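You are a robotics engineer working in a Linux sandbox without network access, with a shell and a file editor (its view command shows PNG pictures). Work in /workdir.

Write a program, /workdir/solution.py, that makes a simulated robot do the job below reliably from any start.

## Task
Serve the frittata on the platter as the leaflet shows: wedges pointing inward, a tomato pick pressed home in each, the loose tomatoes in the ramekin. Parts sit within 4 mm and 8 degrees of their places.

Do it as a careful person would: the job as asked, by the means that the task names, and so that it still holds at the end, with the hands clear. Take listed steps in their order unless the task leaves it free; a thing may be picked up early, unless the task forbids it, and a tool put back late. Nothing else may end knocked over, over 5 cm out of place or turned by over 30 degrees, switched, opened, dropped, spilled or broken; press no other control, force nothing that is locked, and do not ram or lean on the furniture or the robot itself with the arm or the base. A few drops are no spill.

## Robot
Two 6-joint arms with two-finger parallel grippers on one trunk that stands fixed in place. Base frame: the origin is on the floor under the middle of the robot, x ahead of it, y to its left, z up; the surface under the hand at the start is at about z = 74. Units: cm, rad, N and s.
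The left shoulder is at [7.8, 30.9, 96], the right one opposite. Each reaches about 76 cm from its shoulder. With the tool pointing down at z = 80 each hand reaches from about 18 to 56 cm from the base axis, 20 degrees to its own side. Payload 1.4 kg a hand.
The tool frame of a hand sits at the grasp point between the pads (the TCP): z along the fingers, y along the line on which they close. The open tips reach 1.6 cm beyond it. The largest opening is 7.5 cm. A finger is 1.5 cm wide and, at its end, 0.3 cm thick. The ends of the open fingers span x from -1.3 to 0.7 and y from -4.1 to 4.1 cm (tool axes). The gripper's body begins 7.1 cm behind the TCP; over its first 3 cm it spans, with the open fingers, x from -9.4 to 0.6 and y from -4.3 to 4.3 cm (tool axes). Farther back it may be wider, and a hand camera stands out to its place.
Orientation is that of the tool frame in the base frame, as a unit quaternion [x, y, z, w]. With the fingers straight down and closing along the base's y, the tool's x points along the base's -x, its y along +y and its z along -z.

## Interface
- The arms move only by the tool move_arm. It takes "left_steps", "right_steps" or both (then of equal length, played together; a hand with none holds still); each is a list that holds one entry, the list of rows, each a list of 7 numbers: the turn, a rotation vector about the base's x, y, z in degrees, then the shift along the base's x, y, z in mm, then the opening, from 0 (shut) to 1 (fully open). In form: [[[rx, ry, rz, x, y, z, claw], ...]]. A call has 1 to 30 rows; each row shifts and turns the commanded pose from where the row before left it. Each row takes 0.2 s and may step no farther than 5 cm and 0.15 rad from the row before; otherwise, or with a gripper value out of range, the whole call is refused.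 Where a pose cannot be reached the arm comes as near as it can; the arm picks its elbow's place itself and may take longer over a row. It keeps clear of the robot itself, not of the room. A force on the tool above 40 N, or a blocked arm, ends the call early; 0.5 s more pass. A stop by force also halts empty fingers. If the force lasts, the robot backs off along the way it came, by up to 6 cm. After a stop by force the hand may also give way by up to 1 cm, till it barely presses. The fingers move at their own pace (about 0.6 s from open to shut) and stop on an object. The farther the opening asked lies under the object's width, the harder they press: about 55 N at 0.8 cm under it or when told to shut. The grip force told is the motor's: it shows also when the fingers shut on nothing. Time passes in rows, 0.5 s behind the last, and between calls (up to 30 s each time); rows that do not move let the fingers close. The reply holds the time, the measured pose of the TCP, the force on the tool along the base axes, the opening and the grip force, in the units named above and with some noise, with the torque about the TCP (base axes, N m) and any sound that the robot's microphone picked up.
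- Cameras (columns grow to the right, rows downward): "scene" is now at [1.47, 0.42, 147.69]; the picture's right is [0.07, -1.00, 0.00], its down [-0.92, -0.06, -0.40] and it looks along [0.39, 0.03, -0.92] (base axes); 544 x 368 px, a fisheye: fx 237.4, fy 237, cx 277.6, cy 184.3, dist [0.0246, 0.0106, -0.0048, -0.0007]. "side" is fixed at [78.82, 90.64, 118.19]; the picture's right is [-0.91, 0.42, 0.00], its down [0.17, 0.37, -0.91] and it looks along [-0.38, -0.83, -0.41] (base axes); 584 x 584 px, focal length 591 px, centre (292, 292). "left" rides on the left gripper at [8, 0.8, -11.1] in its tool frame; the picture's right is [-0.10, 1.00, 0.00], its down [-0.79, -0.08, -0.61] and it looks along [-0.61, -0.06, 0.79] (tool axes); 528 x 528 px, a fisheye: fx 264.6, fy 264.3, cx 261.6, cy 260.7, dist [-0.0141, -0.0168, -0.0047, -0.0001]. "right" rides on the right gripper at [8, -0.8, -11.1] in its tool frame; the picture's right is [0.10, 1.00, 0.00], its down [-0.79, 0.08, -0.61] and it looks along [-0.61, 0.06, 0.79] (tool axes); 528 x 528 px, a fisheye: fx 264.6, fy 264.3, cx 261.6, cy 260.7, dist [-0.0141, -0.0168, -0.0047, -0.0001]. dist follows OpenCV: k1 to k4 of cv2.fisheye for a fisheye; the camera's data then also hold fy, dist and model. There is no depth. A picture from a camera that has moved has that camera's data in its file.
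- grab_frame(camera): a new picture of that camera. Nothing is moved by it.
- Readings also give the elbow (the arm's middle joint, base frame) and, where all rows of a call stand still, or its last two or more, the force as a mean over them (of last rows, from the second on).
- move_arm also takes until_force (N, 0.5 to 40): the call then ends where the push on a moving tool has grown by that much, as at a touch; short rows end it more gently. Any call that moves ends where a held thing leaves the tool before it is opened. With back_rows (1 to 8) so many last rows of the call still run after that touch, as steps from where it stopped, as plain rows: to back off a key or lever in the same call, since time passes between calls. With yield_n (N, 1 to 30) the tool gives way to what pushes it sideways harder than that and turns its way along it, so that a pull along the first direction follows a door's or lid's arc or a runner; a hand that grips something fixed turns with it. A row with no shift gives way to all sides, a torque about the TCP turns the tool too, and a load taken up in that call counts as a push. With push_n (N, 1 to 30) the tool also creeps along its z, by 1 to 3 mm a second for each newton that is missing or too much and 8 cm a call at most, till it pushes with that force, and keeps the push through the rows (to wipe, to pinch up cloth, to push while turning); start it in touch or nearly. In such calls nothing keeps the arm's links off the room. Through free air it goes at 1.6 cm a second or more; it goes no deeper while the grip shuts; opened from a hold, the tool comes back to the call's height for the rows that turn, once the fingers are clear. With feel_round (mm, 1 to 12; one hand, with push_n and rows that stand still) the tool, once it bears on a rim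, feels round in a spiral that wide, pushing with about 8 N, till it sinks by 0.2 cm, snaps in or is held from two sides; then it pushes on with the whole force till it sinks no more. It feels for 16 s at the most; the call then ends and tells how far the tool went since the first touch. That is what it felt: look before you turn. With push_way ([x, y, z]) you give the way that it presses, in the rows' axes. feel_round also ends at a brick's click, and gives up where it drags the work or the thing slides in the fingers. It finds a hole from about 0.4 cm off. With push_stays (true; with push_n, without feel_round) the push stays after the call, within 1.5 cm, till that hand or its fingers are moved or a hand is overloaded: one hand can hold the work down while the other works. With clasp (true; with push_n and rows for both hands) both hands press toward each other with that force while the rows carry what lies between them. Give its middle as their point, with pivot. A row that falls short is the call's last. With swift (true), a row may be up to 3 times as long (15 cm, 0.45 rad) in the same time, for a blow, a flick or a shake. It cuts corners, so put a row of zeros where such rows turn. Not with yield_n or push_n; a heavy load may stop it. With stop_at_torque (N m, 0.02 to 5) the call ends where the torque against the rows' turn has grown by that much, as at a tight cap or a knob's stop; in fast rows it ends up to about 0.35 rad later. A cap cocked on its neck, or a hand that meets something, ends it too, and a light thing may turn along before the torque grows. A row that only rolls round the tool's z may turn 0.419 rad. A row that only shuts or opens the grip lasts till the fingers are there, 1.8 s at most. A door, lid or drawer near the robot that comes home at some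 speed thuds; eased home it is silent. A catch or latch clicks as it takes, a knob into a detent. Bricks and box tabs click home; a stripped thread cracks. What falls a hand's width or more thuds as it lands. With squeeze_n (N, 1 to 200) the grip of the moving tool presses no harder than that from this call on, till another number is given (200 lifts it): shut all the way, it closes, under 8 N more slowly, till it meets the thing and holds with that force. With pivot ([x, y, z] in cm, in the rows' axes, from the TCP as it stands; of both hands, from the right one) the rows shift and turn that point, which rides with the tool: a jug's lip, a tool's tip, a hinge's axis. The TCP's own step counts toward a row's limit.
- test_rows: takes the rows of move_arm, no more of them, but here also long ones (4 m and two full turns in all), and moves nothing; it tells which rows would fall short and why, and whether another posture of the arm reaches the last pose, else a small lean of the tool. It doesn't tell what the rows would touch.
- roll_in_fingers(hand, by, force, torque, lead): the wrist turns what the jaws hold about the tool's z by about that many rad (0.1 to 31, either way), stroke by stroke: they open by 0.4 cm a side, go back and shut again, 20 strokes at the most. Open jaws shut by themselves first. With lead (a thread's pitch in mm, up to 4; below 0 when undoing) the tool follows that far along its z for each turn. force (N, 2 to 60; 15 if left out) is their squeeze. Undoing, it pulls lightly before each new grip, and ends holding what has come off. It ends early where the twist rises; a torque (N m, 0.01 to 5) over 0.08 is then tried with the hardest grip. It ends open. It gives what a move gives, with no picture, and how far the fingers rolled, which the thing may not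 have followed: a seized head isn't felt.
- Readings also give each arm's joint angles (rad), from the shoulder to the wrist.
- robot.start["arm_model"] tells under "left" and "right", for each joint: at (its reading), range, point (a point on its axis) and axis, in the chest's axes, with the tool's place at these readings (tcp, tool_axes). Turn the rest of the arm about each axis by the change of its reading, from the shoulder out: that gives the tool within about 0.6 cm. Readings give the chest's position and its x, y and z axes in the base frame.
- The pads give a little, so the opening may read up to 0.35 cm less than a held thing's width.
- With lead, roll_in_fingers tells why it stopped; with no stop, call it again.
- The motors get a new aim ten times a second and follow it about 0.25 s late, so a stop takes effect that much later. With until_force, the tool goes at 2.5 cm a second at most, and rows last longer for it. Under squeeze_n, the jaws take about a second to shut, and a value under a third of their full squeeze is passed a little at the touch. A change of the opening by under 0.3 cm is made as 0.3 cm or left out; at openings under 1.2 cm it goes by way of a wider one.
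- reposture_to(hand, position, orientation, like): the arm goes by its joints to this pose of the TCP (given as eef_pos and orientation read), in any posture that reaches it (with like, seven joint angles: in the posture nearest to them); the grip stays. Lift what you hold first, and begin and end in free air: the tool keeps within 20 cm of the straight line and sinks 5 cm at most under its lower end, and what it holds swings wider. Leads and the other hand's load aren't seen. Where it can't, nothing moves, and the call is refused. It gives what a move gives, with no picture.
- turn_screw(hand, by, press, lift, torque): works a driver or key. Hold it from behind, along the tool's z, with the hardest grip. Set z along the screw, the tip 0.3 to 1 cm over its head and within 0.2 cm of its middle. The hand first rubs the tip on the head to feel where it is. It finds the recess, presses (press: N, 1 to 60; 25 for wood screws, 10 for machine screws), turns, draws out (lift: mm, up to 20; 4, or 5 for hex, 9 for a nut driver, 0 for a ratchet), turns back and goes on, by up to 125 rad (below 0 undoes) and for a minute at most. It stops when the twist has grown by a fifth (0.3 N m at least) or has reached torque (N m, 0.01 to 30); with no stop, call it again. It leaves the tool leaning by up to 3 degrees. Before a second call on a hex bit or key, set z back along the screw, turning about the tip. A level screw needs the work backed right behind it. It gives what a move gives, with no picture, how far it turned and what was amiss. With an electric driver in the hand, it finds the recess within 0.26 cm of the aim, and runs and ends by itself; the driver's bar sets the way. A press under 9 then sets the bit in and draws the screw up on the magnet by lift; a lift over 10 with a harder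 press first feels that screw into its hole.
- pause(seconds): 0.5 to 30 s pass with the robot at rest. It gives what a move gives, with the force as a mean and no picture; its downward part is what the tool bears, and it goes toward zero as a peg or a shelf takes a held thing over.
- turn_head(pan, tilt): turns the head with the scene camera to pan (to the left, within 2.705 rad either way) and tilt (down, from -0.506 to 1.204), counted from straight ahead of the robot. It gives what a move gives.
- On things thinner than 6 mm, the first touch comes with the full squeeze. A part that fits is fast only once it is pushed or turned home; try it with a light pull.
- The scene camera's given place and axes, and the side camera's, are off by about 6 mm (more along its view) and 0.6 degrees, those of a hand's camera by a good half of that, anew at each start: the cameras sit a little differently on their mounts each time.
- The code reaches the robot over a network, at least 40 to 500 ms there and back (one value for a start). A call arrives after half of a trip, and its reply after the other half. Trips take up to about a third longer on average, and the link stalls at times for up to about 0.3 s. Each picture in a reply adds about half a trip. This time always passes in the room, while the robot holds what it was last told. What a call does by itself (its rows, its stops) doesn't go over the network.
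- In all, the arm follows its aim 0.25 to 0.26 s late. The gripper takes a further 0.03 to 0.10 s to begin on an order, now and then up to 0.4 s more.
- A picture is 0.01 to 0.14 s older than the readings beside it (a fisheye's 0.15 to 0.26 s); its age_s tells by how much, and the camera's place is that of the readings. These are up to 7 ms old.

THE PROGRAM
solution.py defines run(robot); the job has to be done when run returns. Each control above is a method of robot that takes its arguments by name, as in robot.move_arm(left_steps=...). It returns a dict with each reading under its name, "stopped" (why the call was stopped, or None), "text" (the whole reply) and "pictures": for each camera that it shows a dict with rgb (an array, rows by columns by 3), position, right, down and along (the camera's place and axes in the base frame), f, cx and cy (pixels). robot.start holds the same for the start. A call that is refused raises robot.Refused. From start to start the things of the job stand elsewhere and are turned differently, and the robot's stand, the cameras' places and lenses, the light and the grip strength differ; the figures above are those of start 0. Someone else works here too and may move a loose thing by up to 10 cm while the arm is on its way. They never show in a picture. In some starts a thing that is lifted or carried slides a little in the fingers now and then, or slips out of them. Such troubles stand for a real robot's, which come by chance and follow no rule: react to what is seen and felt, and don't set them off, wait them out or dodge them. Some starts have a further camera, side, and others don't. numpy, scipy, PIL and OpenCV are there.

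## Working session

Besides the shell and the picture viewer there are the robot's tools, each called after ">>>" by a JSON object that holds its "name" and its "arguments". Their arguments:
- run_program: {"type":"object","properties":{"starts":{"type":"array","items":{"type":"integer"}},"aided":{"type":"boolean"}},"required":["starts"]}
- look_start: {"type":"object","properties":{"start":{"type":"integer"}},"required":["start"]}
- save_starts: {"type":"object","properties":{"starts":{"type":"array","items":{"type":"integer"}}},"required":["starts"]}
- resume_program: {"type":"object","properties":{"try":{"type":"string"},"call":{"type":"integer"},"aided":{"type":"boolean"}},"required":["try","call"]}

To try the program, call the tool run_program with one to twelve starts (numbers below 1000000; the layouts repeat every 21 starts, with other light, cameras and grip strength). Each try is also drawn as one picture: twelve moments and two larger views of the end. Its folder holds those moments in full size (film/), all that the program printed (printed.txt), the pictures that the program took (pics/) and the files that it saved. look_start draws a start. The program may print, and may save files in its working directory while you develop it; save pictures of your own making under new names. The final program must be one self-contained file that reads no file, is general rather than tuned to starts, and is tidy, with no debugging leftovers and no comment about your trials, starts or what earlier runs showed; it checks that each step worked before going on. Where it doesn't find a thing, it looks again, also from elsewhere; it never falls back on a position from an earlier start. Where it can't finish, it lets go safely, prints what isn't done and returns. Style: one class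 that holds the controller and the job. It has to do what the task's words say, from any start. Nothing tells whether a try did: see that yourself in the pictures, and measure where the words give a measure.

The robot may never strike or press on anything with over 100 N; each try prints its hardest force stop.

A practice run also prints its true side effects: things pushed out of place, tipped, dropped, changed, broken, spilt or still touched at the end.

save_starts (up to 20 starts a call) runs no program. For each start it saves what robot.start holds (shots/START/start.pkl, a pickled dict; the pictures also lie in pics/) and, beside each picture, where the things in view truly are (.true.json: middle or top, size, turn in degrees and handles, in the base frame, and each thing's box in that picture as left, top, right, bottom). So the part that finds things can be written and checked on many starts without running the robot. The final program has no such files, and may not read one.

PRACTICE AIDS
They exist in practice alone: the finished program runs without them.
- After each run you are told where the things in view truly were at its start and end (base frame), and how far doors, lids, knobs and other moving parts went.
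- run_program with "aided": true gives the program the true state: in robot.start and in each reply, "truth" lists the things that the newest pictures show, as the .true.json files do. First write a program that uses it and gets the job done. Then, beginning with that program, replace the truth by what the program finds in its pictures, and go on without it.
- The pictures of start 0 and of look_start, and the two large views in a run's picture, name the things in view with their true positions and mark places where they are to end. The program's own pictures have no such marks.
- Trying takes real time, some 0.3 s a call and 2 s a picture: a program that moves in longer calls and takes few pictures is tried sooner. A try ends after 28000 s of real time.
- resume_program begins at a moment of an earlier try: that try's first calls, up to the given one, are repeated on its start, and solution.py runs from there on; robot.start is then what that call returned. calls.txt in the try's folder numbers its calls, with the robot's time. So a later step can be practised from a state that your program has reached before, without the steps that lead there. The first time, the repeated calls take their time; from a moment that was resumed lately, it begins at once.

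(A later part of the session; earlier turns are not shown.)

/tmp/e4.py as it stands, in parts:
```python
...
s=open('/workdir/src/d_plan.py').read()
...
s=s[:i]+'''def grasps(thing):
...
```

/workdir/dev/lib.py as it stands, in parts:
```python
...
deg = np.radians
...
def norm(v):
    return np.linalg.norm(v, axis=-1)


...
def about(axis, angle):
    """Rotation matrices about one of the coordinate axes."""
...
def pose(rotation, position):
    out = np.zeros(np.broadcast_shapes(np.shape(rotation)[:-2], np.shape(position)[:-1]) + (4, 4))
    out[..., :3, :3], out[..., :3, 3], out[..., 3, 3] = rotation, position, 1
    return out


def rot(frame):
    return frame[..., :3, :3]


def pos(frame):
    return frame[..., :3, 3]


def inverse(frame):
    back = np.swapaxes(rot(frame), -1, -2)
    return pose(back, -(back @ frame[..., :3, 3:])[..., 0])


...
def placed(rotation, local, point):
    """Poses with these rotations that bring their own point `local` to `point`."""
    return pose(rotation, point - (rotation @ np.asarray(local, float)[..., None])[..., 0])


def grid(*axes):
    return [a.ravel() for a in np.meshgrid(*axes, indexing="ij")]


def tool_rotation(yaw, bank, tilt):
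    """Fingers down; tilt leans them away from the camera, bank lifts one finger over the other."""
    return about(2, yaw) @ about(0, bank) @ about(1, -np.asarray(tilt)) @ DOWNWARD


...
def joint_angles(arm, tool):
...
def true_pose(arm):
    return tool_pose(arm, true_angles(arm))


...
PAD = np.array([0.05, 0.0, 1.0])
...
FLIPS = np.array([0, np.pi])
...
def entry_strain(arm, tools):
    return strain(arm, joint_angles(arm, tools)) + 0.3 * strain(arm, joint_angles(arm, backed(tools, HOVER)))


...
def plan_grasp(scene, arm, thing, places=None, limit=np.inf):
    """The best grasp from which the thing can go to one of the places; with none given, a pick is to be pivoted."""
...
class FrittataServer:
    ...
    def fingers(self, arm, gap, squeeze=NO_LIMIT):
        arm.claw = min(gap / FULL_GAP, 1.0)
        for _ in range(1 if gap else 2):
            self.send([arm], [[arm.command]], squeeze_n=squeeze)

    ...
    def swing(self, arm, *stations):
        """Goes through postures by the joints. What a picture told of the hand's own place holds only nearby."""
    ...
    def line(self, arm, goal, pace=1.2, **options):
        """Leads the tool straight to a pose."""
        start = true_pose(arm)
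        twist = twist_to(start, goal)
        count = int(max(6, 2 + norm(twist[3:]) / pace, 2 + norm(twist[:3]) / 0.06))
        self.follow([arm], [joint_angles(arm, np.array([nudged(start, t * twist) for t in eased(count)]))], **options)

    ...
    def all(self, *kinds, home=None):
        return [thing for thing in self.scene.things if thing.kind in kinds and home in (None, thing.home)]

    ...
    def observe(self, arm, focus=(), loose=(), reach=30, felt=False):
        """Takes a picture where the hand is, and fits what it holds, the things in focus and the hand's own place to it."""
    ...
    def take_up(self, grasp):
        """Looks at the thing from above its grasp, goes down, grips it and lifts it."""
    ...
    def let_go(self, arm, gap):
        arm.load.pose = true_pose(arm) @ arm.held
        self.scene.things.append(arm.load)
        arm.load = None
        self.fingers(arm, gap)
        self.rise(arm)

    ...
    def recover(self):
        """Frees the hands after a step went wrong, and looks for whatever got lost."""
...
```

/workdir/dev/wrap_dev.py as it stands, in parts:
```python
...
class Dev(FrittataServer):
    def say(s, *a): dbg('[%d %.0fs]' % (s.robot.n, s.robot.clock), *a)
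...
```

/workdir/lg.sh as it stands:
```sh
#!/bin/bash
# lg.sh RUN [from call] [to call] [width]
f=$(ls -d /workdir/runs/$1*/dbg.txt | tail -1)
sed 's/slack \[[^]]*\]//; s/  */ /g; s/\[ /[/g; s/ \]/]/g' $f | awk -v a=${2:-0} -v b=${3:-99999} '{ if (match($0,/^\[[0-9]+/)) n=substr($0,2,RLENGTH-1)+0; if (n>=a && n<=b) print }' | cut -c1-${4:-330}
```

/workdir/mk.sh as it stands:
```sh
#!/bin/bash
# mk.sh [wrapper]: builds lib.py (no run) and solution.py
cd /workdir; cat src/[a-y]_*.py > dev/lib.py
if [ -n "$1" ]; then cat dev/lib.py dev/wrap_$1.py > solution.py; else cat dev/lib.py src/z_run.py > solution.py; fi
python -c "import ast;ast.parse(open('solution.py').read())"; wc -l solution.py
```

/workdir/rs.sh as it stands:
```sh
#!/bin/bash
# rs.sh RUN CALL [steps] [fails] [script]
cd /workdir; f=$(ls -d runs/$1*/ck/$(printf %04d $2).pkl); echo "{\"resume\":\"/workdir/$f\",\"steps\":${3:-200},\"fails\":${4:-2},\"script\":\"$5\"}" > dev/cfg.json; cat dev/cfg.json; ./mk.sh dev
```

>>> {"name": "run_program", "arguments": {"starts": [14,16], "aided": true}}

```text
start 14: the program ran to its end; ended at 1071 s after 442 calls; force stops 0; side effects: none; picture: runs/040_start14/film.png
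truly, at the start (base frame, cm): serving platter middle [56.5, -4.0, 74.8], turned -90.0 degrees; salad ramekin middle [65.9, -27.2, 75.7], turned -92.0 degrees; salad tomato middle [58.6, -40.3, 75.2], turned 179.0 degrees; salad tomato middle [25.7, -38.7, 75.2], turned 178.0 degrees; salad tomato middle [27.9, -25.3, 75.2], turned -99.0 degrees; salad tomato middle [36.7, -18.5, 75.2], turned 8.0 degrees; frittata wedge middle [38.8, 37.8, 75.4], turned 21.0 degrees; frittata wedge middle [50.4, 37.0, 76.5], turned 105.0 degrees; frittata wedge middle [39.4, 19.0, 75.7], turned -73.0 degrees; frittata wedge middle [61.0, 43.3, 75.3], turned -97.0 degrees; frittata wedge middle [52.6, 26.0, 76.5], turned 27.0 degrees; frittata wedge middle [68.5, 14.2, 75.7], turned -149.0 degrees; tomato pick middle [43.6, -29.5, 75.8], turned 71.0 degrees; tomato pick middle [56.0, -46.6, 75.2], turned -156.0 degrees; tomato pick middle [40.0, -41.9, 75.2], turned -81.0 degrees; tomato pick middle [63.7, -36.4, 75.2], turned -172.0 degrees
truly, at the end (base frame, cm): serving platter middle [42.8, -3.1, 74.8], turned -89.0 degrees; salad ramekin middle [42.8, -3.0, 76.5], turned -24.0 degrees; salad tomato middle [41.2, -3.5, 76.4], turned -105.0 degrees; salad tomato middle [44.9, -3.1, 76.4], turned -102.0 degrees; salad tomato middle [42.8, -1.4, 76.4], turned -82.0 degrees; salad tomato middle [43.0, -5.2, 76.4], turned 118.0 degrees; frittata wedge middle [42.9, -12.1, 76.1], turned -88.0 degrees; frittata wedge middle [53.5, 29.6, 76.5], turned 80.0 degrees; frittata wedge middle [50.7, 1.7, 76.1], turned 31.0 degrees; frittata wedge middle [35.0, -7.8, 76.1], turned -149.0 degrees; frittata wedge middle [50.8, -7.6, 76.1], turned -30.0 degrees; frittata wedge middle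 [42.7, 5.9, 76.1], turned 92.0 degrees; tomato pick middle [43.6, -29.5, 75.8], turned 71.0 degrees; tomato pick middle [56.0, -46.6, 75.2], turned -156.0 degrees; tomato pick middle [40.0, -41.9, 75.2], turned -81.0 degrees; tomato pick middle [63.7, -36.4, 75.2], turned -172.0 degrees
trying again: stopped in row 18 (left hand): the held thing left the tool; the commanded pose is now the measured one
trying again: stopped in row 11 (left hand): the held thing left the tool; the commanded pose is now the measured one
trying again: stopped in row 13 (left hand): the held thing left the tool; the commanded pose is now the measured one
trying again: stopped in row 10 (left hand): the held thing left the tool; the commanded pose is now the measured one
trying again: no wedge can be reached
trying again: no wedge can be reached
trying again: no wedge can be reached
trying again: no wedge can be reached
trying again: no wedge can be reached
trying again: no wedge can be reached
trying again: no wedge can be reached
not in place: wedge (1 of 6), pick (6 of 6)
calls 442 [1, 4, 5] 0 real 1208

start 16: the program ran to its end; ended at 478 s after 180 calls; force stops 0; side effects: none; picture: runs/040_start16/film.png
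truly, at the start (base frame, cm): serving platter middle [56.5, -4.0, 74.8], turned -90.0 degrees; salad ramekin middle [67.7, -25.4, 75.7], turned -174.0 degrees; salad tomato middle [65.4, -33.3, 75.2], turned -99.0 degrees; salad tomato middle [73.8, -33.8, 75.2], turned 43.0 degrees; salad tomato middle [46.8, -28.2, 75.8], turned 82.0 degrees; salad tomato middle [33.9, -33.6, 75.2], turned 12.0 degrees; frittata wedge middle [54.3, 39.8, 75.4], turned -151.0 degrees; frittata wedge middle [38.3, 25.4, 75.3], turned 95.0 degrees; frittata wedge middle [33.8, 9.2, 75.3], turned -1.0 degrees; frittata wedge middle [68.2, 25.8, 76.5], turned -73.0 degrees; frittata wedge middle [62.1, 42.5, 75.3], turned -88.0 degrees; frittata wedge middle [63.0, 16.5, 76.5], turned -177.0 degrees; tomato pick middle [43.2, -46.2, 75.2], turned 79.0 degrees; tomato pick middle [25.7, -41.4, 75.2], turned 36.0 degrees; tomato pick middle [28.5, -12.2, 75.2], turned -48.0 degrees; tomato pick middle [53.5, -43.1, 75.2], turned 59.0 degrees
truly, at the end (base frame, cm): serving platter middle [33.2, -2.8, 74.8], turned -88.0 degrees; salad ramekin middle [29.0, 15.7, 75.7], turned -72.0 degrees; salad tomato middle [65.4, -33.3, 75.2], turned -99.0 degrees; salad tomato middle [73.8, -33.8, 75.2], turned 43.0 degrees; salad tomato middle [46.8, -28.2, 75.8], turned 82.0 degrees; salad tomato middle [33.9, -33.6, 75.2], turned 12.0 degrees; frittata wedge middle [54.3, 39.8, 75.4], turned -151.0 degrees; frittata wedge middle [38.3, 25.4, 75.3], turned 95.0 degrees; frittata wedge middle [31.4, 51.6, 75.3], turned 136.0 degrees; frittata wedge middle [68.2, 25.8, 76.5], turned -73.0 degrees; frittata wedge middle [62.1, 42.5, 75.3], turned -88.0 degrees; frittata wedge middle [63.0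, 16.5, 76.5], turned -177.0 degrees; tomato pick middle [43.2, -46.2, 75.2], turned 79.0 degrees; tomato pick middle [25.7, -41.4, 75.2], turned 36.0 degrees; tomato pick middle [34.9, -44.0, 75.2], turned -27.0 degrees; tomato pick middle [53.5, -43.1, 75.2], turned 59.0 degrees
trying again: the platter is not where it was
trying again: the platter's rim cannot be reached
trying again: the platter's rim cannot be reached
trying again: the platter's rim cannot be reached
trying again: the platter's rim cannot be reached
trying again: the platter's rim cannot be reached
trying again: the platter's rim cannot be reached
trying again: the platter's rim cannot be reached
trying again: the platter's rim cannot be reached
trying again: the platter's rim cannot be reached
trying again: the platter's rim cannot be reached
not in place: ramekin (1 of 1), tomato (4 of 4), wedge (6 of 6), pick (6 of 6)
calls 180 [0, 0, 0] 0 real 535
```

```bash
cd /workdir; ./lg.sh 040_start16 48 200 250 | grep -v "PARK\|settle\|release" | head -90
```

```text
[48 117s] found {'platter': 1, 'board': 1, 'holder': 1, 'tray': 1, 'ramekin': 1, 'tomato': 4, 'wedge': 6, 'pick': 6} [56.53 -3.74 74.05] 1.9 [41.5 -3.74 74.]
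[48 117s] STEP 0 {'ramekin': 0, 'tomato': 0, 'wedge': 0, 'pick': 0} 0 real 143
[48 117s] TAKE left wedge [33.8 9.4 75.29] gap 5.9 cost 2.3 ybt [-1. 0. 15.] at [0.13 -0. -0.1]
[50 151s] obs l | wedge [33.76 9.44 75.3] -0.8 d[-0.07 0.02 0.54 -0.04 0.04 0.01] m0.87/100 true [33.8, 9.2, 75.3] -1.0/0
[54 160s] fingers 3.62 (3.67, 4.1)
[56 162s] fingers 0.00 3 (3.67, 3.9)
[57 162s] obs l | wedge [33.8 9.64 75.29] 1.4 d[0. 0.02 2.19 0.05 0.21 -0.01] m0.89/62 true [33.8, 9.3, 75.3] -1.0/0
[58 165s] LAY_ASIDE
[58 165s] SET_DOWN
[61 174s] obs l | HELD [0.26 0.02 0.99] at [30.68 52.97 79.96] d[0.33 -0.05 2.4 -0.03 -0.04 0.03] m0.92/60 b15 true [31.0, 52.6, 79.8] 134.0/0
[67 188s] fingers 5.47 (5.46, 0.0)
[69 191s] obs l | wedge [30.98 51.95 75.31] 135.8 d[-0.35 0.15 -0.18 -0.1 -0.05 -0.06] m0.98/100 true [31.4, 51.6, 75.3] 136.0/0
[69 191s] STEP 1 {'ramekin': 0, 'tomato': 0, 'wedge': 0, 'pick': 0} 0 real 215
[69 191s] TAKE right pick [28.63 -12.14 75.21] gap 4.0 cost 1.6 ybt [-46. 0. 0.] at [0. -0. -0.]
[71 202s] obs r | pick [28.36 -12.12 75.19] 167.0 d[5.97 -1.95 -2.89 -0.28 0.02 -0.02] m0.92/59 true [28.5, -12.2, 75.2] -48.0/105
[74 208s] fingers 2.31 (2.33, 2.2)
[75 208s] obs r | pick [28.48 -12.01 75.19] 168.1 d[-1.02 -2.08 -0.39 0.13 0.1 -0.] m0.94/47 true [28.5, -12.3, 75.2] -46.0/105
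[76 211s] line lack [-0.13 -0.02 -0.13] [0.6, 0.7, 0.4]
[76 211s] LAY_ASIDE
[76 211s] SET_DOWN
[78 218s] obs r | HELD [-0.11 0.07 1.15] at [35.02 -44.07 79.83] d[-0.61 0. 0.13 0. -0. 0.01] m0.94/47 b106 true [34.9, -44.2, 79.8] -33.0/93
[79 221s] line lack [-0.01 -0.02 -0.1] [0.4, 0.1, -1.0]
[81 226s] line lack [-0.01 -0.06 -0.06] [0.1, -1.2, -1.1]
[82 227s] fingers 4.13 (4.14, 0.1)
[84 230s] obs r | pick [35. -43.89 75.19] -155.8 d[0.72 4.84 0.41 -0.01 0.04 -0.02] m0.92/59 true [34.9, -44.0, 75.2] -27.0/97
[84 230s] STEP 2 {'ramekin': 0, 'tomato': 0, 'wedge': 0, 'pick': 0} 0 real 263
[84 230s] SLIDE_PLATTER
[86 237s] obs r | platter [56.46 -3.71 74.] 0.2 d[-0.11 0.04 -1.62 -0.08 0.03 -0.04] m0.96/91 true [56.5, -4.0, 74.8] -90.0/0
[91 248s] fingers 0.00 30 (0.59, 28.8)
[103 277s] fingers 2.00 (2.02, 0.1)
[105 280s] obs r | platter [42.93 -3.22 74.01] 0.2 d[0.05 -0.02 -0. 0.81 0.49 0.] m1.00/97 true [43.1, -3.6, 74.8] -88.0/0
[105 280s] STEP 3 {'ramekin': 0, 'tomato': 0, 'wedge': 0, 'pick': 0} 0 real 324
[105 280s] TAKE right ramekin [67.83 -25.36 73.95] gap 2.6 cost 0.0 ybt [-45. 15. 30.] at [-2.7 -2.68 2.19]
[108 288s] obs r | ramekin [67.74 -25.13 74.] 0.0 d[-0.17 -0.33 0. -0.08 0.24 0.05] m0.79/84 true [67.7, -25.4, 75.7] -174.0/0
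[113 300s] fingers 0.42 (0.46, 3.1)
[115 302s] fingers 0.00 21 (0.4, 23.6)
[116 302s] obs r | ramekin [67.73 -25.2 74.01] 0.0 d[-0.07 -0.11 -0. -0.02 -0.07 0.01] m0.86/63 true [67.6, -25.3, 75.8] -172.0/1
[117 305s] SET_DOWN
[119 310s] obs r | platter [42.93 -3.22 74.01] 0.2 d[0. 0. 0. 0. 0. 0.] m0.04/55 true [33.2, -2.8, 74.8] -88.0/0 | HELD [1.59 3.11 3.64] at [42.61 -3.33 78.76] d[0. 0. 0. 0. 0. 0.] m0.86/63 b30 true [42.5, -3.7, 80.4] -102.0/1
[119 310s] PRINT trying again: the platter is not where it was
[119 310s] STEP 4 {'ramekin': 0, 'tomato': 0, 'wedge': 0, 'pick': 0} 0 real 358
[119 310s] RECOVER
[119 310s] LAY_ASIDE
[119 310s] SET_DOWN
[121 315s] obs r | HELD [1.54 3.11 3.72] at [28.87 15.37 77.64] d[-0.25 -0.12 -0.08 -0.05 -0. 0.08] m0.81/63 b30 true [28.8, 15.1, 79.3] -72.0/1
[126 327s] fingers 2.20 (2.21, 0.0)
[128 329s] obs r | ramekin [29.06 16.57 73.96] 100.3 d[0.15 -0.26 0. 0.11 0.63 -0.11] m0.52/84 true [29.0, 15.7, 75.7] -72.0/0
[128 329s] SEEK
[128 329s] SURVEY
[179 458s] SLIDE_PLATTER
[179 458s] PRINT trying again: the platter's rim cannot be reached
[179 458s] STEP 5 {'ramekin': 0, 'tomato': 0, 'wedge': 0, 'pick': 0} 0 real 518
[179 458s] RECOVER
[179 458s] SLIDE_PLATTER
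[179 458s] PRINT trying again: the platter's rim cannot be reached
[179 458s] STEP 6 {'ramekin': 0, 'tomato': 0, 'wedge': 0, 'pick': 0} 0 real 519
[179 458s] RECOVER
[179 458s] SLIDE_PLATTER
[179 458s] PRINT trying again: the platter's rim cannot be reached
[179 458s] STEP 7 {'ramekin': 0, 'tomato': 0, 'wedge': 0, 'pick': 0} 0 real 519
[179 458s] RECOVER
[179 458s] SLIDE_PLATTER
[179 458s] PRINT trying again: the platter's rim cannot be reached
[179 458s] STEP 8 {'ramekin': 0, 'tomato': 0, 'wedge': 0, 'pick': 0} 0 real 519
[179 458s] RECOVER
[179 458s] SLIDE_PLATTER
[179 458s] PRINT trying again: the platter's rim cannot be reached
[179 458s] STEP 9 {'ramekin': 0, 'tomato': 0, 'wedge': 0, 'pick': 0} 0 real 519
[179 458s] RECOVER
[179 458s] SLIDE_PLATTER
[179 458s] PRINT trying again: the platter's rim cannot be reached
[179 458s] STEP 10 {'ramekin': 0, 'tomato': 0, 'wedge': 0, 'pick': 0} 0 real 520
[179 458s] RECOVER
[179 458s] SLIDE_PLATTER
[179 458s] PRINT trying again: the platter's rim cannot be reached
[179 458s] STEP 11 {'ramekin': 0, 'tomato': 0, 'wedge': 0, 'pick': 0} 0 real 520
[179 458s] RECOVER
[179 458s] SLIDE_PLATTER
[179 458s] PRINT trying again: the platter's rim cannot be reached
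[179 458s] STEP 12 {'ramekin': 0, 'tomato': 0, 'wedge': 0, 'pick': 0} 0 real 520
[179 458s] RECOVER
[179 458s] SLIDE_PLATTER
[179 458s] PRINT trying again: the platter's rim cannot be reached
[179 458s] STEP 13 {'ramekin': 0, 'tomato': 0, 'wedge': 0, 'pick': 0} 0 real 521
[179 458s] RECOVER
[179 458s] SLIDE_PLATTER
[179 458s] PRINT trying again: the platter's rim cannot be reached
[179 458s] PRINT not in place: ramekin (1 of 1), tomato (4 of 4), wedge (6 of 6), pick (6 of 6)
[180 458s] TR end [33.2, -2.8, 74.8] -88.0 []
```

View /workdir/runs/040_start16/film.png

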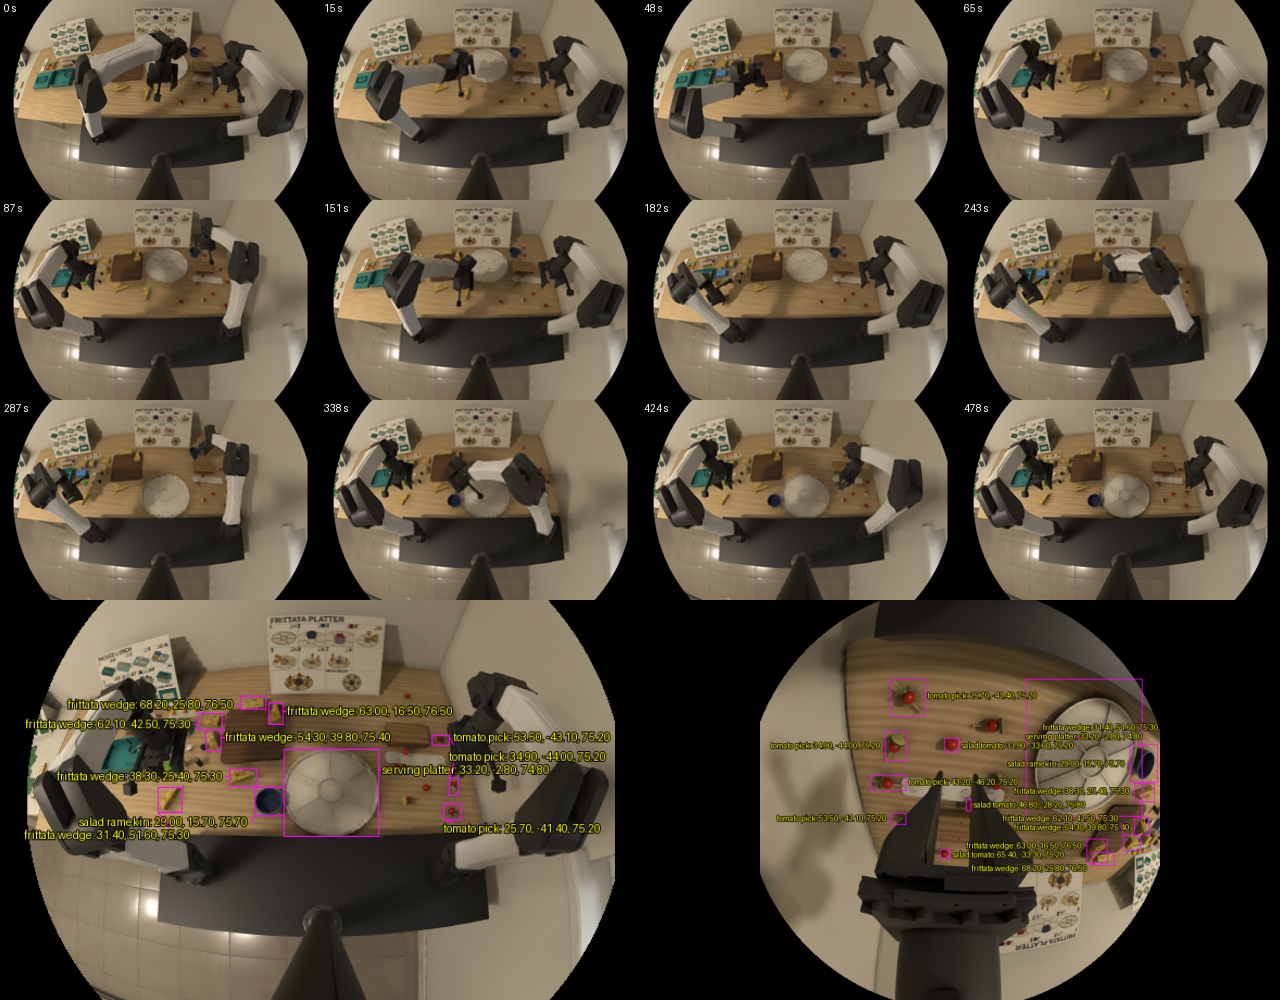

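```bash
cd /workdir; ./lg.sh 040_start14 48 445 230 | grep "TAKE\|INSPECT\|PRINT\|TEXT\|HOLE\|SHOVE\|SEEK\|LAY_\|fingers" | grep -v "tomato" | head -130
```

```text
[54 162s] fingers 2.32 (2.33, 2.0)
[56 165s] LAY_ASIDE
[62 177s] fingers 4.13 (4.12, 0.0)
[70 193s] fingers 0.00 30 (0.59, 28.8)
[82 221s] fingers 2.00 (2.04, 0.1)
[84 224s] TAKE right ramekin [66.19 -27.23 73.92] gap 2.6 cost 0.0 ybt [-75. 15. 15.] at [-3.68 -0.98 2.19]
[94 251s] fingers 0.35 (0.43, 9.4)
[96 253s] fingers 0.00 21 (0.39, 23.8)
[108 278s] fingers 2.19 (2.18, 0.0)
[113 289s] INSPECT ramekin d [0.47 -0.12 -0. 0.14 0.09 -0.07] m0.89/168 local [0.13 0.01 0.85] 39 platter [42.91 -2.93 74.] 0.6 elev [85, 57]
[120 308s] fingers 2.30 (2.31, 2.3)
[130 329s] fingers 3.52 (3.52, 0.1)
[138 350s] fingers 2.34 (2.34, 1.2)
[148 371s] fingers 3.54 (3.54, 0.0)
[156 389s] fingers 2.26 (2.29, 2.5)
[166 411s] fingers 3.49 (3.49, 0.1)
[173 424s] fingers 2.31 (2.33, 1.9)
[184 449s] fingers 4.13 (4.12, 0.0)
[186 452s] TAKE left wedge [39.55 19.16 75.71] gap 5.0 cost 0.6 ybt [-71. 21. 44.] at [0.84 0. 0.3]
[192 471s] fingers 3.62 (3.71, 6.0)
[194 473s] fingers 0.00 3 (3.71, 6.0)
 TEXT 197 stopped in row 18 (left hand): the held thing left the tool; the commanded pose is now the measured one
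[197 481s] PRINT trying again: stopped in row 18 (left hand): the held thing left the tool; the commanded pose is now the measured one
[197 481s] SEEK
[203 496s] TAKE left wedge [50.78 3.84 76.61] gap 5.0 cost 0.5 ybt [-50. 2. 34.] at [0.77 -0. -0.1]
[209 512s] fingers 3.60 (3.65, 4.1)
[211 514s] fingers 0.00 3 (3.65, 3.8)
[222 536s] fingers 5.45 (5.45, 0.1)
[227 547s] INSPECT wedge d [0.23 -0.02 -0.07 0.07 0.12 -0.04] m0.98/200 local [0.13 0.18 0.02] 0 platter [42.94 -3.03 73.99] 0.5 elev [71, 58]
[227 547s] TAKE left wedge [52.56 26.09 76.51] gap 5.9 cost 0.5 ybt [28. 0. 38.] at [0.84 -0. 0.3]
[232 560s] fingers 3.67 (3.71, 4.3)
[234 561s] fingers 0.00 3 (3.71, 3.8)
 TEXT 237 stopped in row 11 (left hand): the held thing left the tool; the commanded pose is now the measured one
[237 568s] PRINT trying again: stopped in row 11 (left hand): the held thing left the tool; the commanded pose is now the measured one
[237 568s] SEEK
[245 590s] TAKE left wedge [50.35 37.1 76.52] gap 5.9 cost 0.7 ybt [104. -0. 30.] at [0.71 -0. 0.3]
[250 607s] fingers 3.63 (3.7, 4.6)
[252 609s] fingers 0.00 3 (3.7, 4.7)
 TEXT 257 stopped in row 13 (left hand): the held thing left the tool; the commanded pose is now the measured one
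[257 623s] PRINT trying again: stopped in row 13 (left hand): the held thing left the tool; the commanded pose is now the measured one
[257 623s] SEEK
[263 635s] TAKE left wedge [57.37 8.42 75.14] gap 5.0 cost 0.7 ybt [-14. 1. 31.] at [0.71 -0. 0.3]
[268 650s] fingers 3.62 (3.69, 4.4)
[270 651s] fingers 0.00 3 (3.69, 4.6)
[281 673s] fingers 5.49 (5.48, 0.1)
[287 693s] INSPECT wedge d [0.34 0.41 0.4 0.08 0.15 0.06] m0.89/200 local [0.08 0.05 -0.01] 0 platter [42.91 -2.99 73.99] 0.8 elev [71, 55]
[293 717s] HOLE [np.float64(0.6212339991407526), np.float64(-0.1716259028510404)] True [-0.36 0.93 0.01] m0.94
[293 717s] TAKE left wedge [38.89 38.04 75.47] gap 4.4 cost 0.4 ybt [21. 0. 15.] at [2.1 -0.7 -0.]
[298 730s] fingers 2.50 (2.54, 3.5)
[300 732s] fingers 0.00 3 (2.54, 4.0)
[302 735s] LAY_ASIDE
[310 756s] fingers 3.74 (3.74, 0.2)
[311 758s] SEEK
[318 775s] TAKE left wedge [30.76 51.22 75.27] gap 5.9 cost 0.5 ybt [-8. 1. 34.] at [0.69 -0. -0.1]
[324 795s] fingers 3.66 (3.7, 2.8)
[325 796s] fingers 3.42 (3.53, 13.1)
[327 798s] fingers 0.00 3 (3.62, 7.3)
[342 837s] fingers 5.42 (5.45, 0.1)
[347 848s] INSPECT wedge d [0.22 -0.3 0.34 -0.11 0.05 -0.08] m0.95/196 local [-0.09 0.02 0.03] 1 platter [42.83 -2.99 73.99] 0.9 elev [79, 54]
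[347 848s] TAKE left wedge [60.94 43.33 75.29] gap 5.0 cost 2.4 ybt [83. -8. 30.] at [0.17 -0. 0.3]
[356 877s] fingers 3.66 (3.64, 0.0)
[357 879s] fingers 3.36 (3.44, 6.1)
[359 880s] fingers 0.00 3 (3.44, 5.5)
[370 904s] fingers 5.24 (5.22, 0.0)
[375 913s] INSPECT wedge d [0.55 0.39 -0.2 0.02 0.03 0.02] m0.97/200 local [0.01 -0.03 0.05] -0 platter [42.96 -3.01 73.99] 0.8 elev [85, 56]
[375 913s] TAKE left wedge [68.53 14.39 75.63] gap 5.5 cost 10.2 ybt [31. -5. 46.] at [0.22 -0. 0.3]
[382 932s] fingers 4.15 (4.12, 0.0)
[383 933s] fingers 3.84 (3.86, 1.5)
[384 934s] fingers 3.58 (3.61, 8.6)
[386 936s] fingers 0.00 3 (3.62, 6.9)
[388 939s] LAY_ASIDE
[395 960s] fingers 4.32 (4.32, 0.1)
[397 963s] TAKE left wedge [30.84 51.84 75.31] gap 5.9 cost 0.1 ybt [122. 0. 0.] at [0.74 -0. -0.1]
[402 975s] fingers 3.64 (3.62, 0.0)
[403 977s] fingers 3.34 (3.42, 9.0)
[405 979s] fingers 0.00 3 (3.44, 7.0)
 TEXT 407 stopped in row 10 (left hand): the held thing left the tool; the commanded pose is now the measured one
[407 982s] PRINT trying again: stopped in row 10 (left hand): the held thing left the tool; the commanded pose is now the measured one
[407 982s] SEEK
[413 996s] TAKE left wedge [31.22 51.67 75.24] gap 5.9 cost 0.4 ybt [122. -6. 2.] at [0.78 -0. 0.3]
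[419 1012s] fingers 3.66 (3.65, 0.4)
 TEXT 420 stopped in row 1 (left hand): the held thing left the tool; the commanded pose is now the measured one
[420 1014s] fingers 3.37 (3.33, 2.2)
[421 1014s] fingers 3.05 (3.15, 11.9)
[423 1017s] fingers 0.00 3 (3.21, 6.6)
[435 1047s] fingers 4.96 (4.95, 0.1)
[440 1056s] INSPECT wedge d [0.08 -0.17 1.18 0.02 0.21 0.63] m0.83/200 local [0.21 -0.03 0.38] 1 platter [42.95 -3.15 74.] 0.9 elev [86, 55]
[440 1056s] PRINT trying again: no wedge can be reached
[440 1056s] PRINT trying again: no wedge can be reached
[440 1056s] PRINT trying again: no wedge can be reached
[440 1056s] PRINT trying again: no wedge can be reached
[440 1056s] PRINT trying again: no wedge can be reached
[440 1056s] PRINT trying again: no wedge can be reached
[440 1056s] PRINT trying again: no wedge can be reached
[441 1070s] PRINT not in place: wedge (1 of 6), pick (6 of 6)
```

View /workdir/runs/040_start14/film.png

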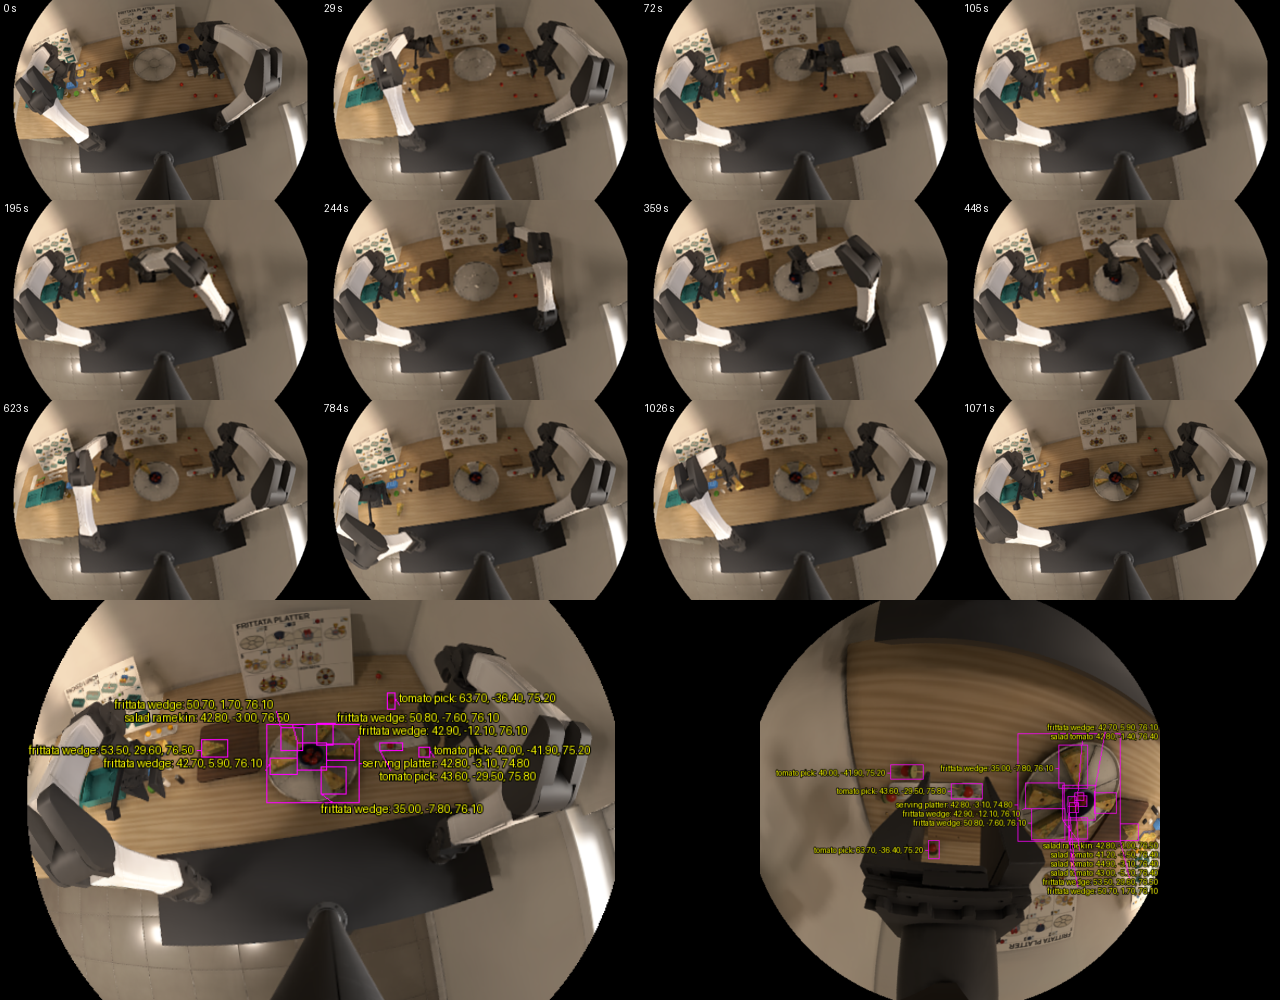

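```bash
cd /workdir; ./lg.sh 040_start14 186 262 330 | grep -v "PARK\|settle" | head -70; ./lg.sh 040_start14 395 441 330 | grep -v "PARK\|settle"
```

```text
[186 452s] obs r | ramekin [43.05 -2.92 74.84] 69.6 d[0. 0. 0. 0. 0. 0.] m0.75/67 true [42.9, -3.1, 76.5] -24.0/0 | tomato [43.22 -4.93 76.39] 111.4 d[0. -0. -0. -0.21 -0.35 0.] m0.75/36 true [43.1, -5.2, 76.4] 118.0/12
[186 452s] STEP 7 {'ramekin': 1, 'tomato': 3, 'wedge': 0, 'pick': 0} 0 real 538
[186 452s] TAKE left wedge [39.55 19.16 75.71] gap 5.0 cost 0.6 ybt [-71. 21. 44.] at [0.84 0. 0.3]
[189 464s] obs l | wedge [39.48 19.29 75.73] -72.7 d[0.79 1.22 -0.05 -0.07 0.14 0.03] m0.96/100 true [39.4, 19.0, 75.7] -73.0/21
[192 471s] fingers 3.62 (3.71, 6.0)
[194 473s] fingers 0.00 3 (3.71, 6.0)
[195 473s] obs l | wedge [39.65 19.09 75.58] -73.0 d[-1.21 -1.49 -0.23 0.18 -0.21 -0.16] m0.97/64 true [39.4, 19.1, 75.7] -73.0/21
[196 476s] SET_DOWN
[196 476s] release [50.82 -7.39 76.1] -29.4 gap 5.5 cost 1.0
 TEXT 197 stopped in row 18 (left hand): the held thing left the tool; the commanded pose is now the measured one
[197 481s] PRINT trying again: stopped in row 18 (left hand): the held thing left the tool; the commanded pose is now the measured one
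[197 481s] STEP 8 {'ramekin': 1, 'tomato': 4, 'wedge': 0, 'pick': 0} 0 real 571
[197 481s] RECOVER
[197 481s] SEEK
[203 496s] TAKE left wedge [50.78 3.84 76.61] gap 5.0 cost 0.5 ybt [-50. 2. 34.] at [0.77 -0. -0.1]
[205 503s] obs l | wedge [50.88 4.36 76.49] -49.6 d[-0.62 2.3 0.09 0.09 0.52 -0.12] m0.95/100 true [50.8, 4.0, 76.4] -50.0/4
[209 512s] fingers 3.60 (3.65, 4.1)
[211 514s] fingers 0.00 3 (3.65, 3.8)
[212 514s] obs l | wedge [50.84 4.28 76.45] -49.6 d[1.06 -2.53 -0.19 -0.04 -0.09 -0.05] m0.96/57 true [50.8, 4.0, 76.4] -50.0/4
[213 517s] SET_DOWN
[213 517s] release [50.73 1.69 76.1] 30.6 gap 5.5 cost 1.0
[216 524s] obs l | platter [42.91 -2.93 74.] 0.6 d[0. 0. 0. 0. 0. 0.] m0.91/46 true [42.8, -3.1, 74.8] -89.0/0 | HELD [0.71 -0.11 0.76] at [51.35 2.23 80.17] d[1.28 -0.33 -0.98 -0.03 -0.03 0.1] m0.95/57 b38 true [51.3, 2.2, 80.1] 30.0/3
[216 524s] release [50.73 1.69 76.1] 30.6 gap 5.5 cost 0.1
[218 527s] obs l | platter [42.91 -2.93 74.] 0.6 d[0. 0. 0. 0. 0. 0.] m0.90/39 true [42.8, -3.1, 74.8] -89.0/0 | HELD [0.71 -0.11 0.76] at [50.84 1.96 77.45] d[0. 0. 0. 0. 0. 0.] m0.76/33 b38 true [50.8, 1.9, 77.4] 31.0/1
[222 536s] fingers 5.45 (5.45, 0.1)
[227 547s] INSPECT wedge d [0.23 -0.02 -0.07 0.07 0.12 -0.04] m0.98/200 local [0.13 0.18 0.02] 0 platter [42.94 -3.03 73.99] 0.5 elev [71, 58]
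[227 547s] STEP 9 {'ramekin': 1, 'tomato': 4, 'wedge': 0, 'pick': 0} 0 real 651
[227 547s] TAKE left wedge [52.56 26.09 76.51] gap 5.9 cost 0.5 ybt [28. 0. 38.] at [0.84 -0. 0.3]
[229 553s] obs l | wedge [52.52 26.06 76.53] 27.5 d[-0.04 0.02 -0.29 -0.04 -0.03 0.03] m0.99/100 true [52.6, 26.0, 76.5] 27.0/0
[232 560s] fingers 3.67 (3.71, 4.3)
[234 561s] fingers 0.00 3 (3.71, 3.8)
[235 561s] obs l | wedge [52.6 26.07 76.49] 27.3 d[-0.03 0.07 -0.17 0.08 0.01 -0.04] m0.89/63 true [52.6, 25.9, 76.5] 27.0/0
[236 564s] SET_DOWN
[236 564s] release [50.84 -7.5 76.09] -29.5 gap 5.5 cost 0.4
 TEXT 237 stopped in row 11 (left hand): the held thing left the tool; the commanded pose is now the measured one
[237 568s] PRINT trying again: stopped in row 11 (left hand): the held thing left the tool; the commanded pose is now the measured one
[237 568s] STEP 10 {'ramekin': 1, 'tomato': 4, 'wedge': 1, 'pick': 0} 0 real 675
[237 568s] RECOVER
[237 568s] SEEK
[245 590s] TAKE left wedge [50.35 37.1 76.52] gap 5.9 cost 0.7 ybt [104. -0. 30.] at [0.71 -0. 0.3]
[247 600s] obs l | wedge [50.36 37.29 76.51] 104.9 d[0.01 0.03 0.48 0.01 0.19 -0.01] m0.81/100 true [50.4, 37.0, 76.5] 105.0/0
[250 607s] fingers 3.63 (3.7, 4.6)
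[252 609s] fingers 0.00 3 (3.7, 4.7)
[253 609s] obs l | wedge [50.39 37.23 76.51] 104.0 d[0.01 -0.01 -0.83 0.03 -0.07 0.] m0.84/58 true [50.3, 37.0, 76.5] 105.0/0
[254 612s] SET_DOWN
[254 612s] release [50.84 -7.5 76.09] -29.5 gap 5.5 cost 1.2
 TEXT 257 stopped in row 13 (left hand): the held thing left the tool; the commanded pose is now the measured one
[257 623s] PRINT trying again: stopped in row 13 (left hand): the held thing left the tool; the commanded pose is now the measured one
[257 623s] STEP 11 {'ramekin': 1, 'tomato': 4, 'wedge': 1, 'pick': 0} 0 real 728
[257 623s] RECOVER
[257 623s] SEEK
[395 960s] fingers 4.32 (4.32, 0.1)
[397 963s] obs l | wedge [30.84 51.84 75.31] -58.1 d[0.17 -0.07 -1.79 -0.07 -0.14 0.06] m0.78/100 true [30.9, 51.6, 75.3] -57.0/0
[397 963s] STEP 16 {'ramekin': 1, 'tomato': 4, 'wedge': 4, 'pick': 0} 0 real 1085
[397 963s] TAKE left wedge [30.84 51.84 75.31] gap 5.9 cost 0.1 ybt [122. 0. 0.] at [0.74 -0. -0.1]
[399 969s] obs l | wedge [30.66 52.15 75.3] -57.1 d[0.02 -0.05 0.96 -0.17 0.31 -0.01] m0.95/100 true [30.9, 51.6, 75.3] -57.0/0
[402 975s] fingers 3.64 (3.62, 0.0)
[403 977s] fingers 3.34 (3.42, 9.0)
[405 979s] fingers 0.00 3 (3.44, 7.0)
[406 979s] obs l | wedge [30.72 52.31 75.29] -57.4 d[0.05 0.04 -0.23 0.06 0.16 -0.01] m0.93/91 true [30.8, 51.6, 75.3] -57.0/0
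 TEXT 407 stopped in row 10 (left hand): the held thing left the tool; the commanded pose is now the measured one
[407 982s] PRINT trying again: stopped in row 10 (left hand): the held thing left the tool; the commanded pose is now the measured one
[407 982s] STEP 17 {'ramekin': 1, 'tomato': 4, 'wedge': 4, 'pick': 0} 0 real 1106
[407 982s] RECOVER
[407 982s] SEEK
[413 996s] TAKE left wedge [31.22 51.67 75.24] gap 5.9 cost 0.4 ybt [122. -6. 2.] at [0.78 -0. 0.3]
[415 1003s] obs l | wedge [31.29 51.6 75.3] -57.8 d[-5.2 3.92 -0.14 0.07 -0.07 0.06] m0.89/100 true [31.5, 51.0, 75.3] -58.0/0
[419 1012s] fingers 3.66 (3.65, 0.4)
 TEXT 420 stopped in row 1 (left hand): the held thing left the tool; the commanded pose is now the measured one
[420 1014s] fingers 3.37 (3.33, 2.2)
[421 1014s] fingers 3.05 (3.15, 11.9)
[423 1017s] fingers 0.00 3 (3.21, 6.6)
[424 1017s] obs l | wedge [31.6 51.52 75.28] -59.5 d[0.01 0.01 -1.63 0.31 -0.08 -0.01] m0.73/89 true [31.7, 50.8, 75.3] -60.0/1
[425 1020s] SET_DOWN
[425 1020s] release [42.83 6.07 76.09] 90.8 gap 5.0 cost 1.6
[429 1035s] obs l | platter [42.96 -3.01 73.99] 0.8 d[0. 0. 0. 0. 0. 0.] m1.00/87 true [42.8, -3.1, 74.8] -89.0/0 | HELD [-0.43 -0.08 1.69] at [42.9 7.23 80.15] d[0.65 -2.91 -1.06 -0. 0.03 0.2] m0.94/90 b-1 true [42.7, 7.2, 80.4] 92.0/4
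[429 1035s] release [42.83 6.07 76.09] 90.8 gap 5.0 cost 0.1
[431 1038s] obs l | platter [42.96 -3.01 73.99] 0.8 d[0. 0. 0. 0. 0. 0.] m1.00/87 true [42.8, -3.1, 74.8] -89.0/0 | HELD [-0.46 -0.1 1.78] at [42.97 6.36 77.56] d[2.44 -1.65 0.14 -0.02 -0.02 0.09] m0.99/90 b-2 true [42.8, 6.3, 77.9] 90.0/4
[435 1047s] fingers 4.96 (4.95, 0.1)
[440 1056s] INSPECT wedge d [0.08 -0.17 1.18 0.02 0.21 0.63] m0.83/200 local [0.21 -0.03 0.38] 1 platter [42.95 -3.15 74.] 0.9 elev [86, 55]
[440 1056s] STEP 18 {'ramekin': 1, 'tomato': 4, 'wedge': 4, 'pick': 0} 0 real 1189
[440 1056s] PRINT trying again: no wedge can be reached
[440 1056s] STEP 19 {'ramekin': 1, 'tomato': 4, 'wedge': 5, 'pick': 0} 0 real 1190
[440 1056s] RECOVER
[440 1056s] PRINT trying again: no wedge can be reached
[440 1056s] STEP 20 {'ramekin': 1, 'tomato': 4, 'wedge': 5, 'pick': 0} 0 real 1191
[440 1056s] RECOVER
[440 1056s] PRINT trying again: no wedge can be reached
[440 1056s] STEP 21 {'ramekin': 1, 'tomato': 4, 'wedge': 5, 'pick': 0} 0 real 1193
[440 1056s] RECOVER
[440 1056s] PRINT trying again: no wedge can be reached
[440 1056s] STEP 22 {'ramekin': 1, 'tomato': 4, 'wedge': 5, 'pick': 0} 0 real 1194
[440 1056s] RECOVER
[440 1056s] PRINT trying again: no wedge can be reached
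[440 1056s] STEP 23 {'ramekin': 1, 'tomato': 4, 'wedge': 5, 'pick': 0} 0 real 1195
[440 1056s] RECOVER
[440 1056s] PRINT trying again: no wedge can be reached
[440 1056s] STEP 24 {'ramekin': 1, 'tomato': 4, 'wedge': 5, 'pick': 0} 0 real 1196
[440 1056s] RECOVER
[440 1056s] PRINT trying again: no wedge can be reached
[441 1070s] PRINT not in place: wedge (1 of 6), pick (6 of 6)
```

```bash
cd /workdir; for f in runs/0[23]*/dbg.txt; do n=$(grep -c "TAKE .* wedge" $f); m=$(grep -c "PRINT.*held thing left" $f); o=$(grep -c "TAKE .* \(tomato\|pick\|ramekin\)" $f); [ $n -gt 0 -o $m -gt 0 ] && echo $f wedges $n others $o lost $m $(grep "PRINT.*held thing left" $f | grep -o "row [0-9]* ([lr]" | tr '\n' ' '); done; grep -h "PRINT.*\(not where\|has shifted\)" runs/0[23]*/dbg.txt | sed 's/.*again: //' | sort | uniq -c
```

```text
runs/021_start0/dbg.txt wedges 11 others 7 lost 3 row 15 (l row 7 (l row 6 (l
runs/021_start8/dbg.txt wedges 20 others 8 lost 2 row 5 (l row 9 (l
runs/024_start2/dbg.txt wedges 6 others 1 lost 0
runs/024_start3/dbg.txt wedges 6 others 1 lost 0
runs/025_start2/dbg.txt wedges 13 others 0 lost 0
runs/025_start8/dbg.txt wedges 10 others 0 lost 0
runs/026_start2/dbg.txt wedges 1 others 2 lost 0
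runs/029_start8/dbg.txt wedges 18 others 2 lost 1 row 16 (l
runs/030_start8/dbg.txt wedges 6 others 3 lost 0
runs/031_start8/dbg.txt wedges 17 others 4 lost 6 row 6 (l row 16 (l row 12 (l row 6 (l row 5 (l row 12 (l
runs/032_start18/dbg.txt wedges 2 others 6 lost 0
runs/033_start18/dbg.txt wedges 11 others 14 lost 0
runs/033_start5/dbg.txt wedges 0 others 3 lost 1 row 24 (l
runs/034_start10/dbg.txt wedges 16 others 18 lost 3 row 20 (l row 17 (l row 6 (l
runs/034_start14/dbg.txt wedges 20 others 6 lost 3 row 18 (l row 5 (l row 9 (l
      2 the pick has shifted
      2 the pick is not where it was
     11 the platter is not where it was
      2 the tomato is not where it was
      3 the wedge has shifted
      7 the wedge is not where it was
```

```bash
cd /workdir; cat > dev/s45.py <<'E'
arm = s.left
def trial(mode, force):
    w = min(s.all('wedge'), key=lambda t: norm(pos(t.pose) - [52.6, 26, 76.5]))
    if mode == 'taper':
        g = plan_grasp(s.scene, arm, w, None, 20)
    else:
        flip, tilt = grid(FLIPS, deg([0, 10, 20, 30, 40]))
        tools = w.pose @ pose(np.eye(3), [3.85, 0, 0]) @ placed(tool_rotation(flip, 0 * flip, tilt), PAD - [0.3, 0, 0.2], np.zeros(3))
        c = entry_strain(arm, tools) + (tilt - 0.35) ** 2
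        g = Record(arm=arm, thing=w, tool=tools[c.argmin()], gap=6.6, width=4.97, cost=c.min())
    s.take_up(g)
    if force != 3: s.fingers(arm, 0, force)
    T = true_pose(arm); out = []; t0 = s.robot.clock
    for i in range(8):
        s.swing(arm, joint_angles(arm, pose(about(2, 0.3 * (i % 2)) @ rot(T), pos(T) + [-8 * (i % 2), 4 * (i % 2), 2 * (i % 2)])))
        s.say('   held', mode, force, '%.0f' % (s.robot.clock - t0), arm.gap, arm.squeeze, s.reply['left_ft_force'])
    s.line(arm, T); s.observe(arm)
    s.line(arm, w.origin @ inverse(arm.held), touching=True); s.let_go(arm, arm.gap + 1.5); s.observe(arm, [w], [w], 12)
for mode, force in [('taper', 3)] * 4 + [('corner', 3)] * 4 + [('taper', 12)] * 3 + [('corner', 12)] * 3:
    try: trial(mode, force)
    except RuntimeError as e:
        print('LOST', mode, force, e); s.recover()
E
./rs.sh 040_start14 48 1 1 /workdir/dev/s45.py
```

```text
{"resume":"/workdir/runs/040_start14/ck/0048.pkl","steps":1,"fails":1,"script":"/workdir/dev/s45.py"}
2349 solution.py
```

>>> {"name": "resume_program", "arguments": {"try": "040_start14", "call": 48, "aided": true}}

```text
start 14: the program ran to its end; ended at 967 s after 368 calls; force stops 0; side effects: none; picture: runs/041_start14/film.png
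truly, at the start (base frame, cm): serving platter middle [56.5, -4.0, 74.8], turned -90.0 degrees; salad ramekin middle [65.9, -27.2, 75.7], turned -92.0 degrees; salad tomato middle [58.6, -40.3, 75.2], turned 179.0 degrees; salad tomato middle [25.7, -38.7, 75.2], turned 178.0 degrees; salad tomato middle [27.9, -25.3, 75.2], turned -99.0 degrees; salad tomato middle [36.7, -18.5, 75.2], turned 8.0 degrees; frittata wedge middle [38.8, 37.8, 75.4], turned 21.0 degrees; frittata wedge middle [50.4, 37.0, 76.5], turned 105.0 degrees; frittata wedge middle [39.4, 19.0, 75.7], turned -73.0 degrees; frittata wedge middle [61.0, 43.3, 75.3], turned -97.0 degrees; frittata wedge middle [52.6, 26.0, 76.5], turned 27.0 degrees; frittata wedge middle [68.5, 14.2, 75.7], turned -149.0 degrees; tomato pick middle [43.6, -29.5, 75.8], turned 71.0 degrees; tomato pick middle [56.0, -46.6, 75.2], turned -156.0 degrees; tomato pick middle [40.0, -41.9, 75.2], turned -81.0 degrees; tomato pick middle [63.7, -36.4, 75.2], turned -172.0 degrees
truly, at the end (base frame, cm): serving platter middle [56.5, -4.0, 74.8], turned -90.0 degrees; salad ramekin middle [65.9, -27.2, 75.7], turned -92.0 degrees; salad tomato middle [58.6, -40.3, 75.2], turned 179.0 degrees; salad tomato middle [25.7, -38.7, 75.2], turned 178.0 degrees; salad tomato middle [27.9, -25.3, 75.2], turned -99.0 degrees; salad tomato middle [36.7, -18.5, 75.2], turned 8.0 degrees; frittata wedge middle [38.8, 37.8, 75.4], turned 21.0 degrees; frittata wedge middle [48.5, 40.7, 75.3], turned 112.0 degrees; frittata wedge middle [39.3, 19.0, 75.7], turned -75.0 degrees; frittata wedge middle [61.0, 43.3, 75.3], turned -97.0 degrees; frittata wedge middle [44.3, 33.3, 76.5], turned 25.0 degrees; frittata wedge middle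 [68.5, 14.2, 75.7], turned -149.0 degrees; tomato pick middle [43.6, -29.5, 75.8], turned 71.0 degrees; tomato pick middle [56.0, -46.6, 75.2], turned -156.0 degrees; tomato pick middle [40.0, -41.9, 75.2], turned -81.0 degrees; tomato pick middle [63.7, -36.4, 75.2], turned -172.0 degrees
LOST taper 3 stopped in row 9 (left hand): the held thing left the tool; the commanded pose is now the measured one
LOST taper 3 stopped in row 11 (left hand): the held thing left the tool; the commanded pose is now the measured one
LOST taper 3 stopped in row 6 (left hand): the held thing left the tool; the commanded pose is now the measured one
LOST taper 3 the grip on the wedge failed
LOST corner 3 stopped in row 8 (left hand): the held thing left the tool; the commanded pose is now the measured one
LOST corner 3 stopped in row 10 (left hand): the held thing left the tool; the commanded pose is now the measured one
LOST taper 12 stopped in row 9 (left hand): the held thing left the tool; the commanded pose is now the measured one
calls 416 [0, 0, 0] 0 real 1022
```

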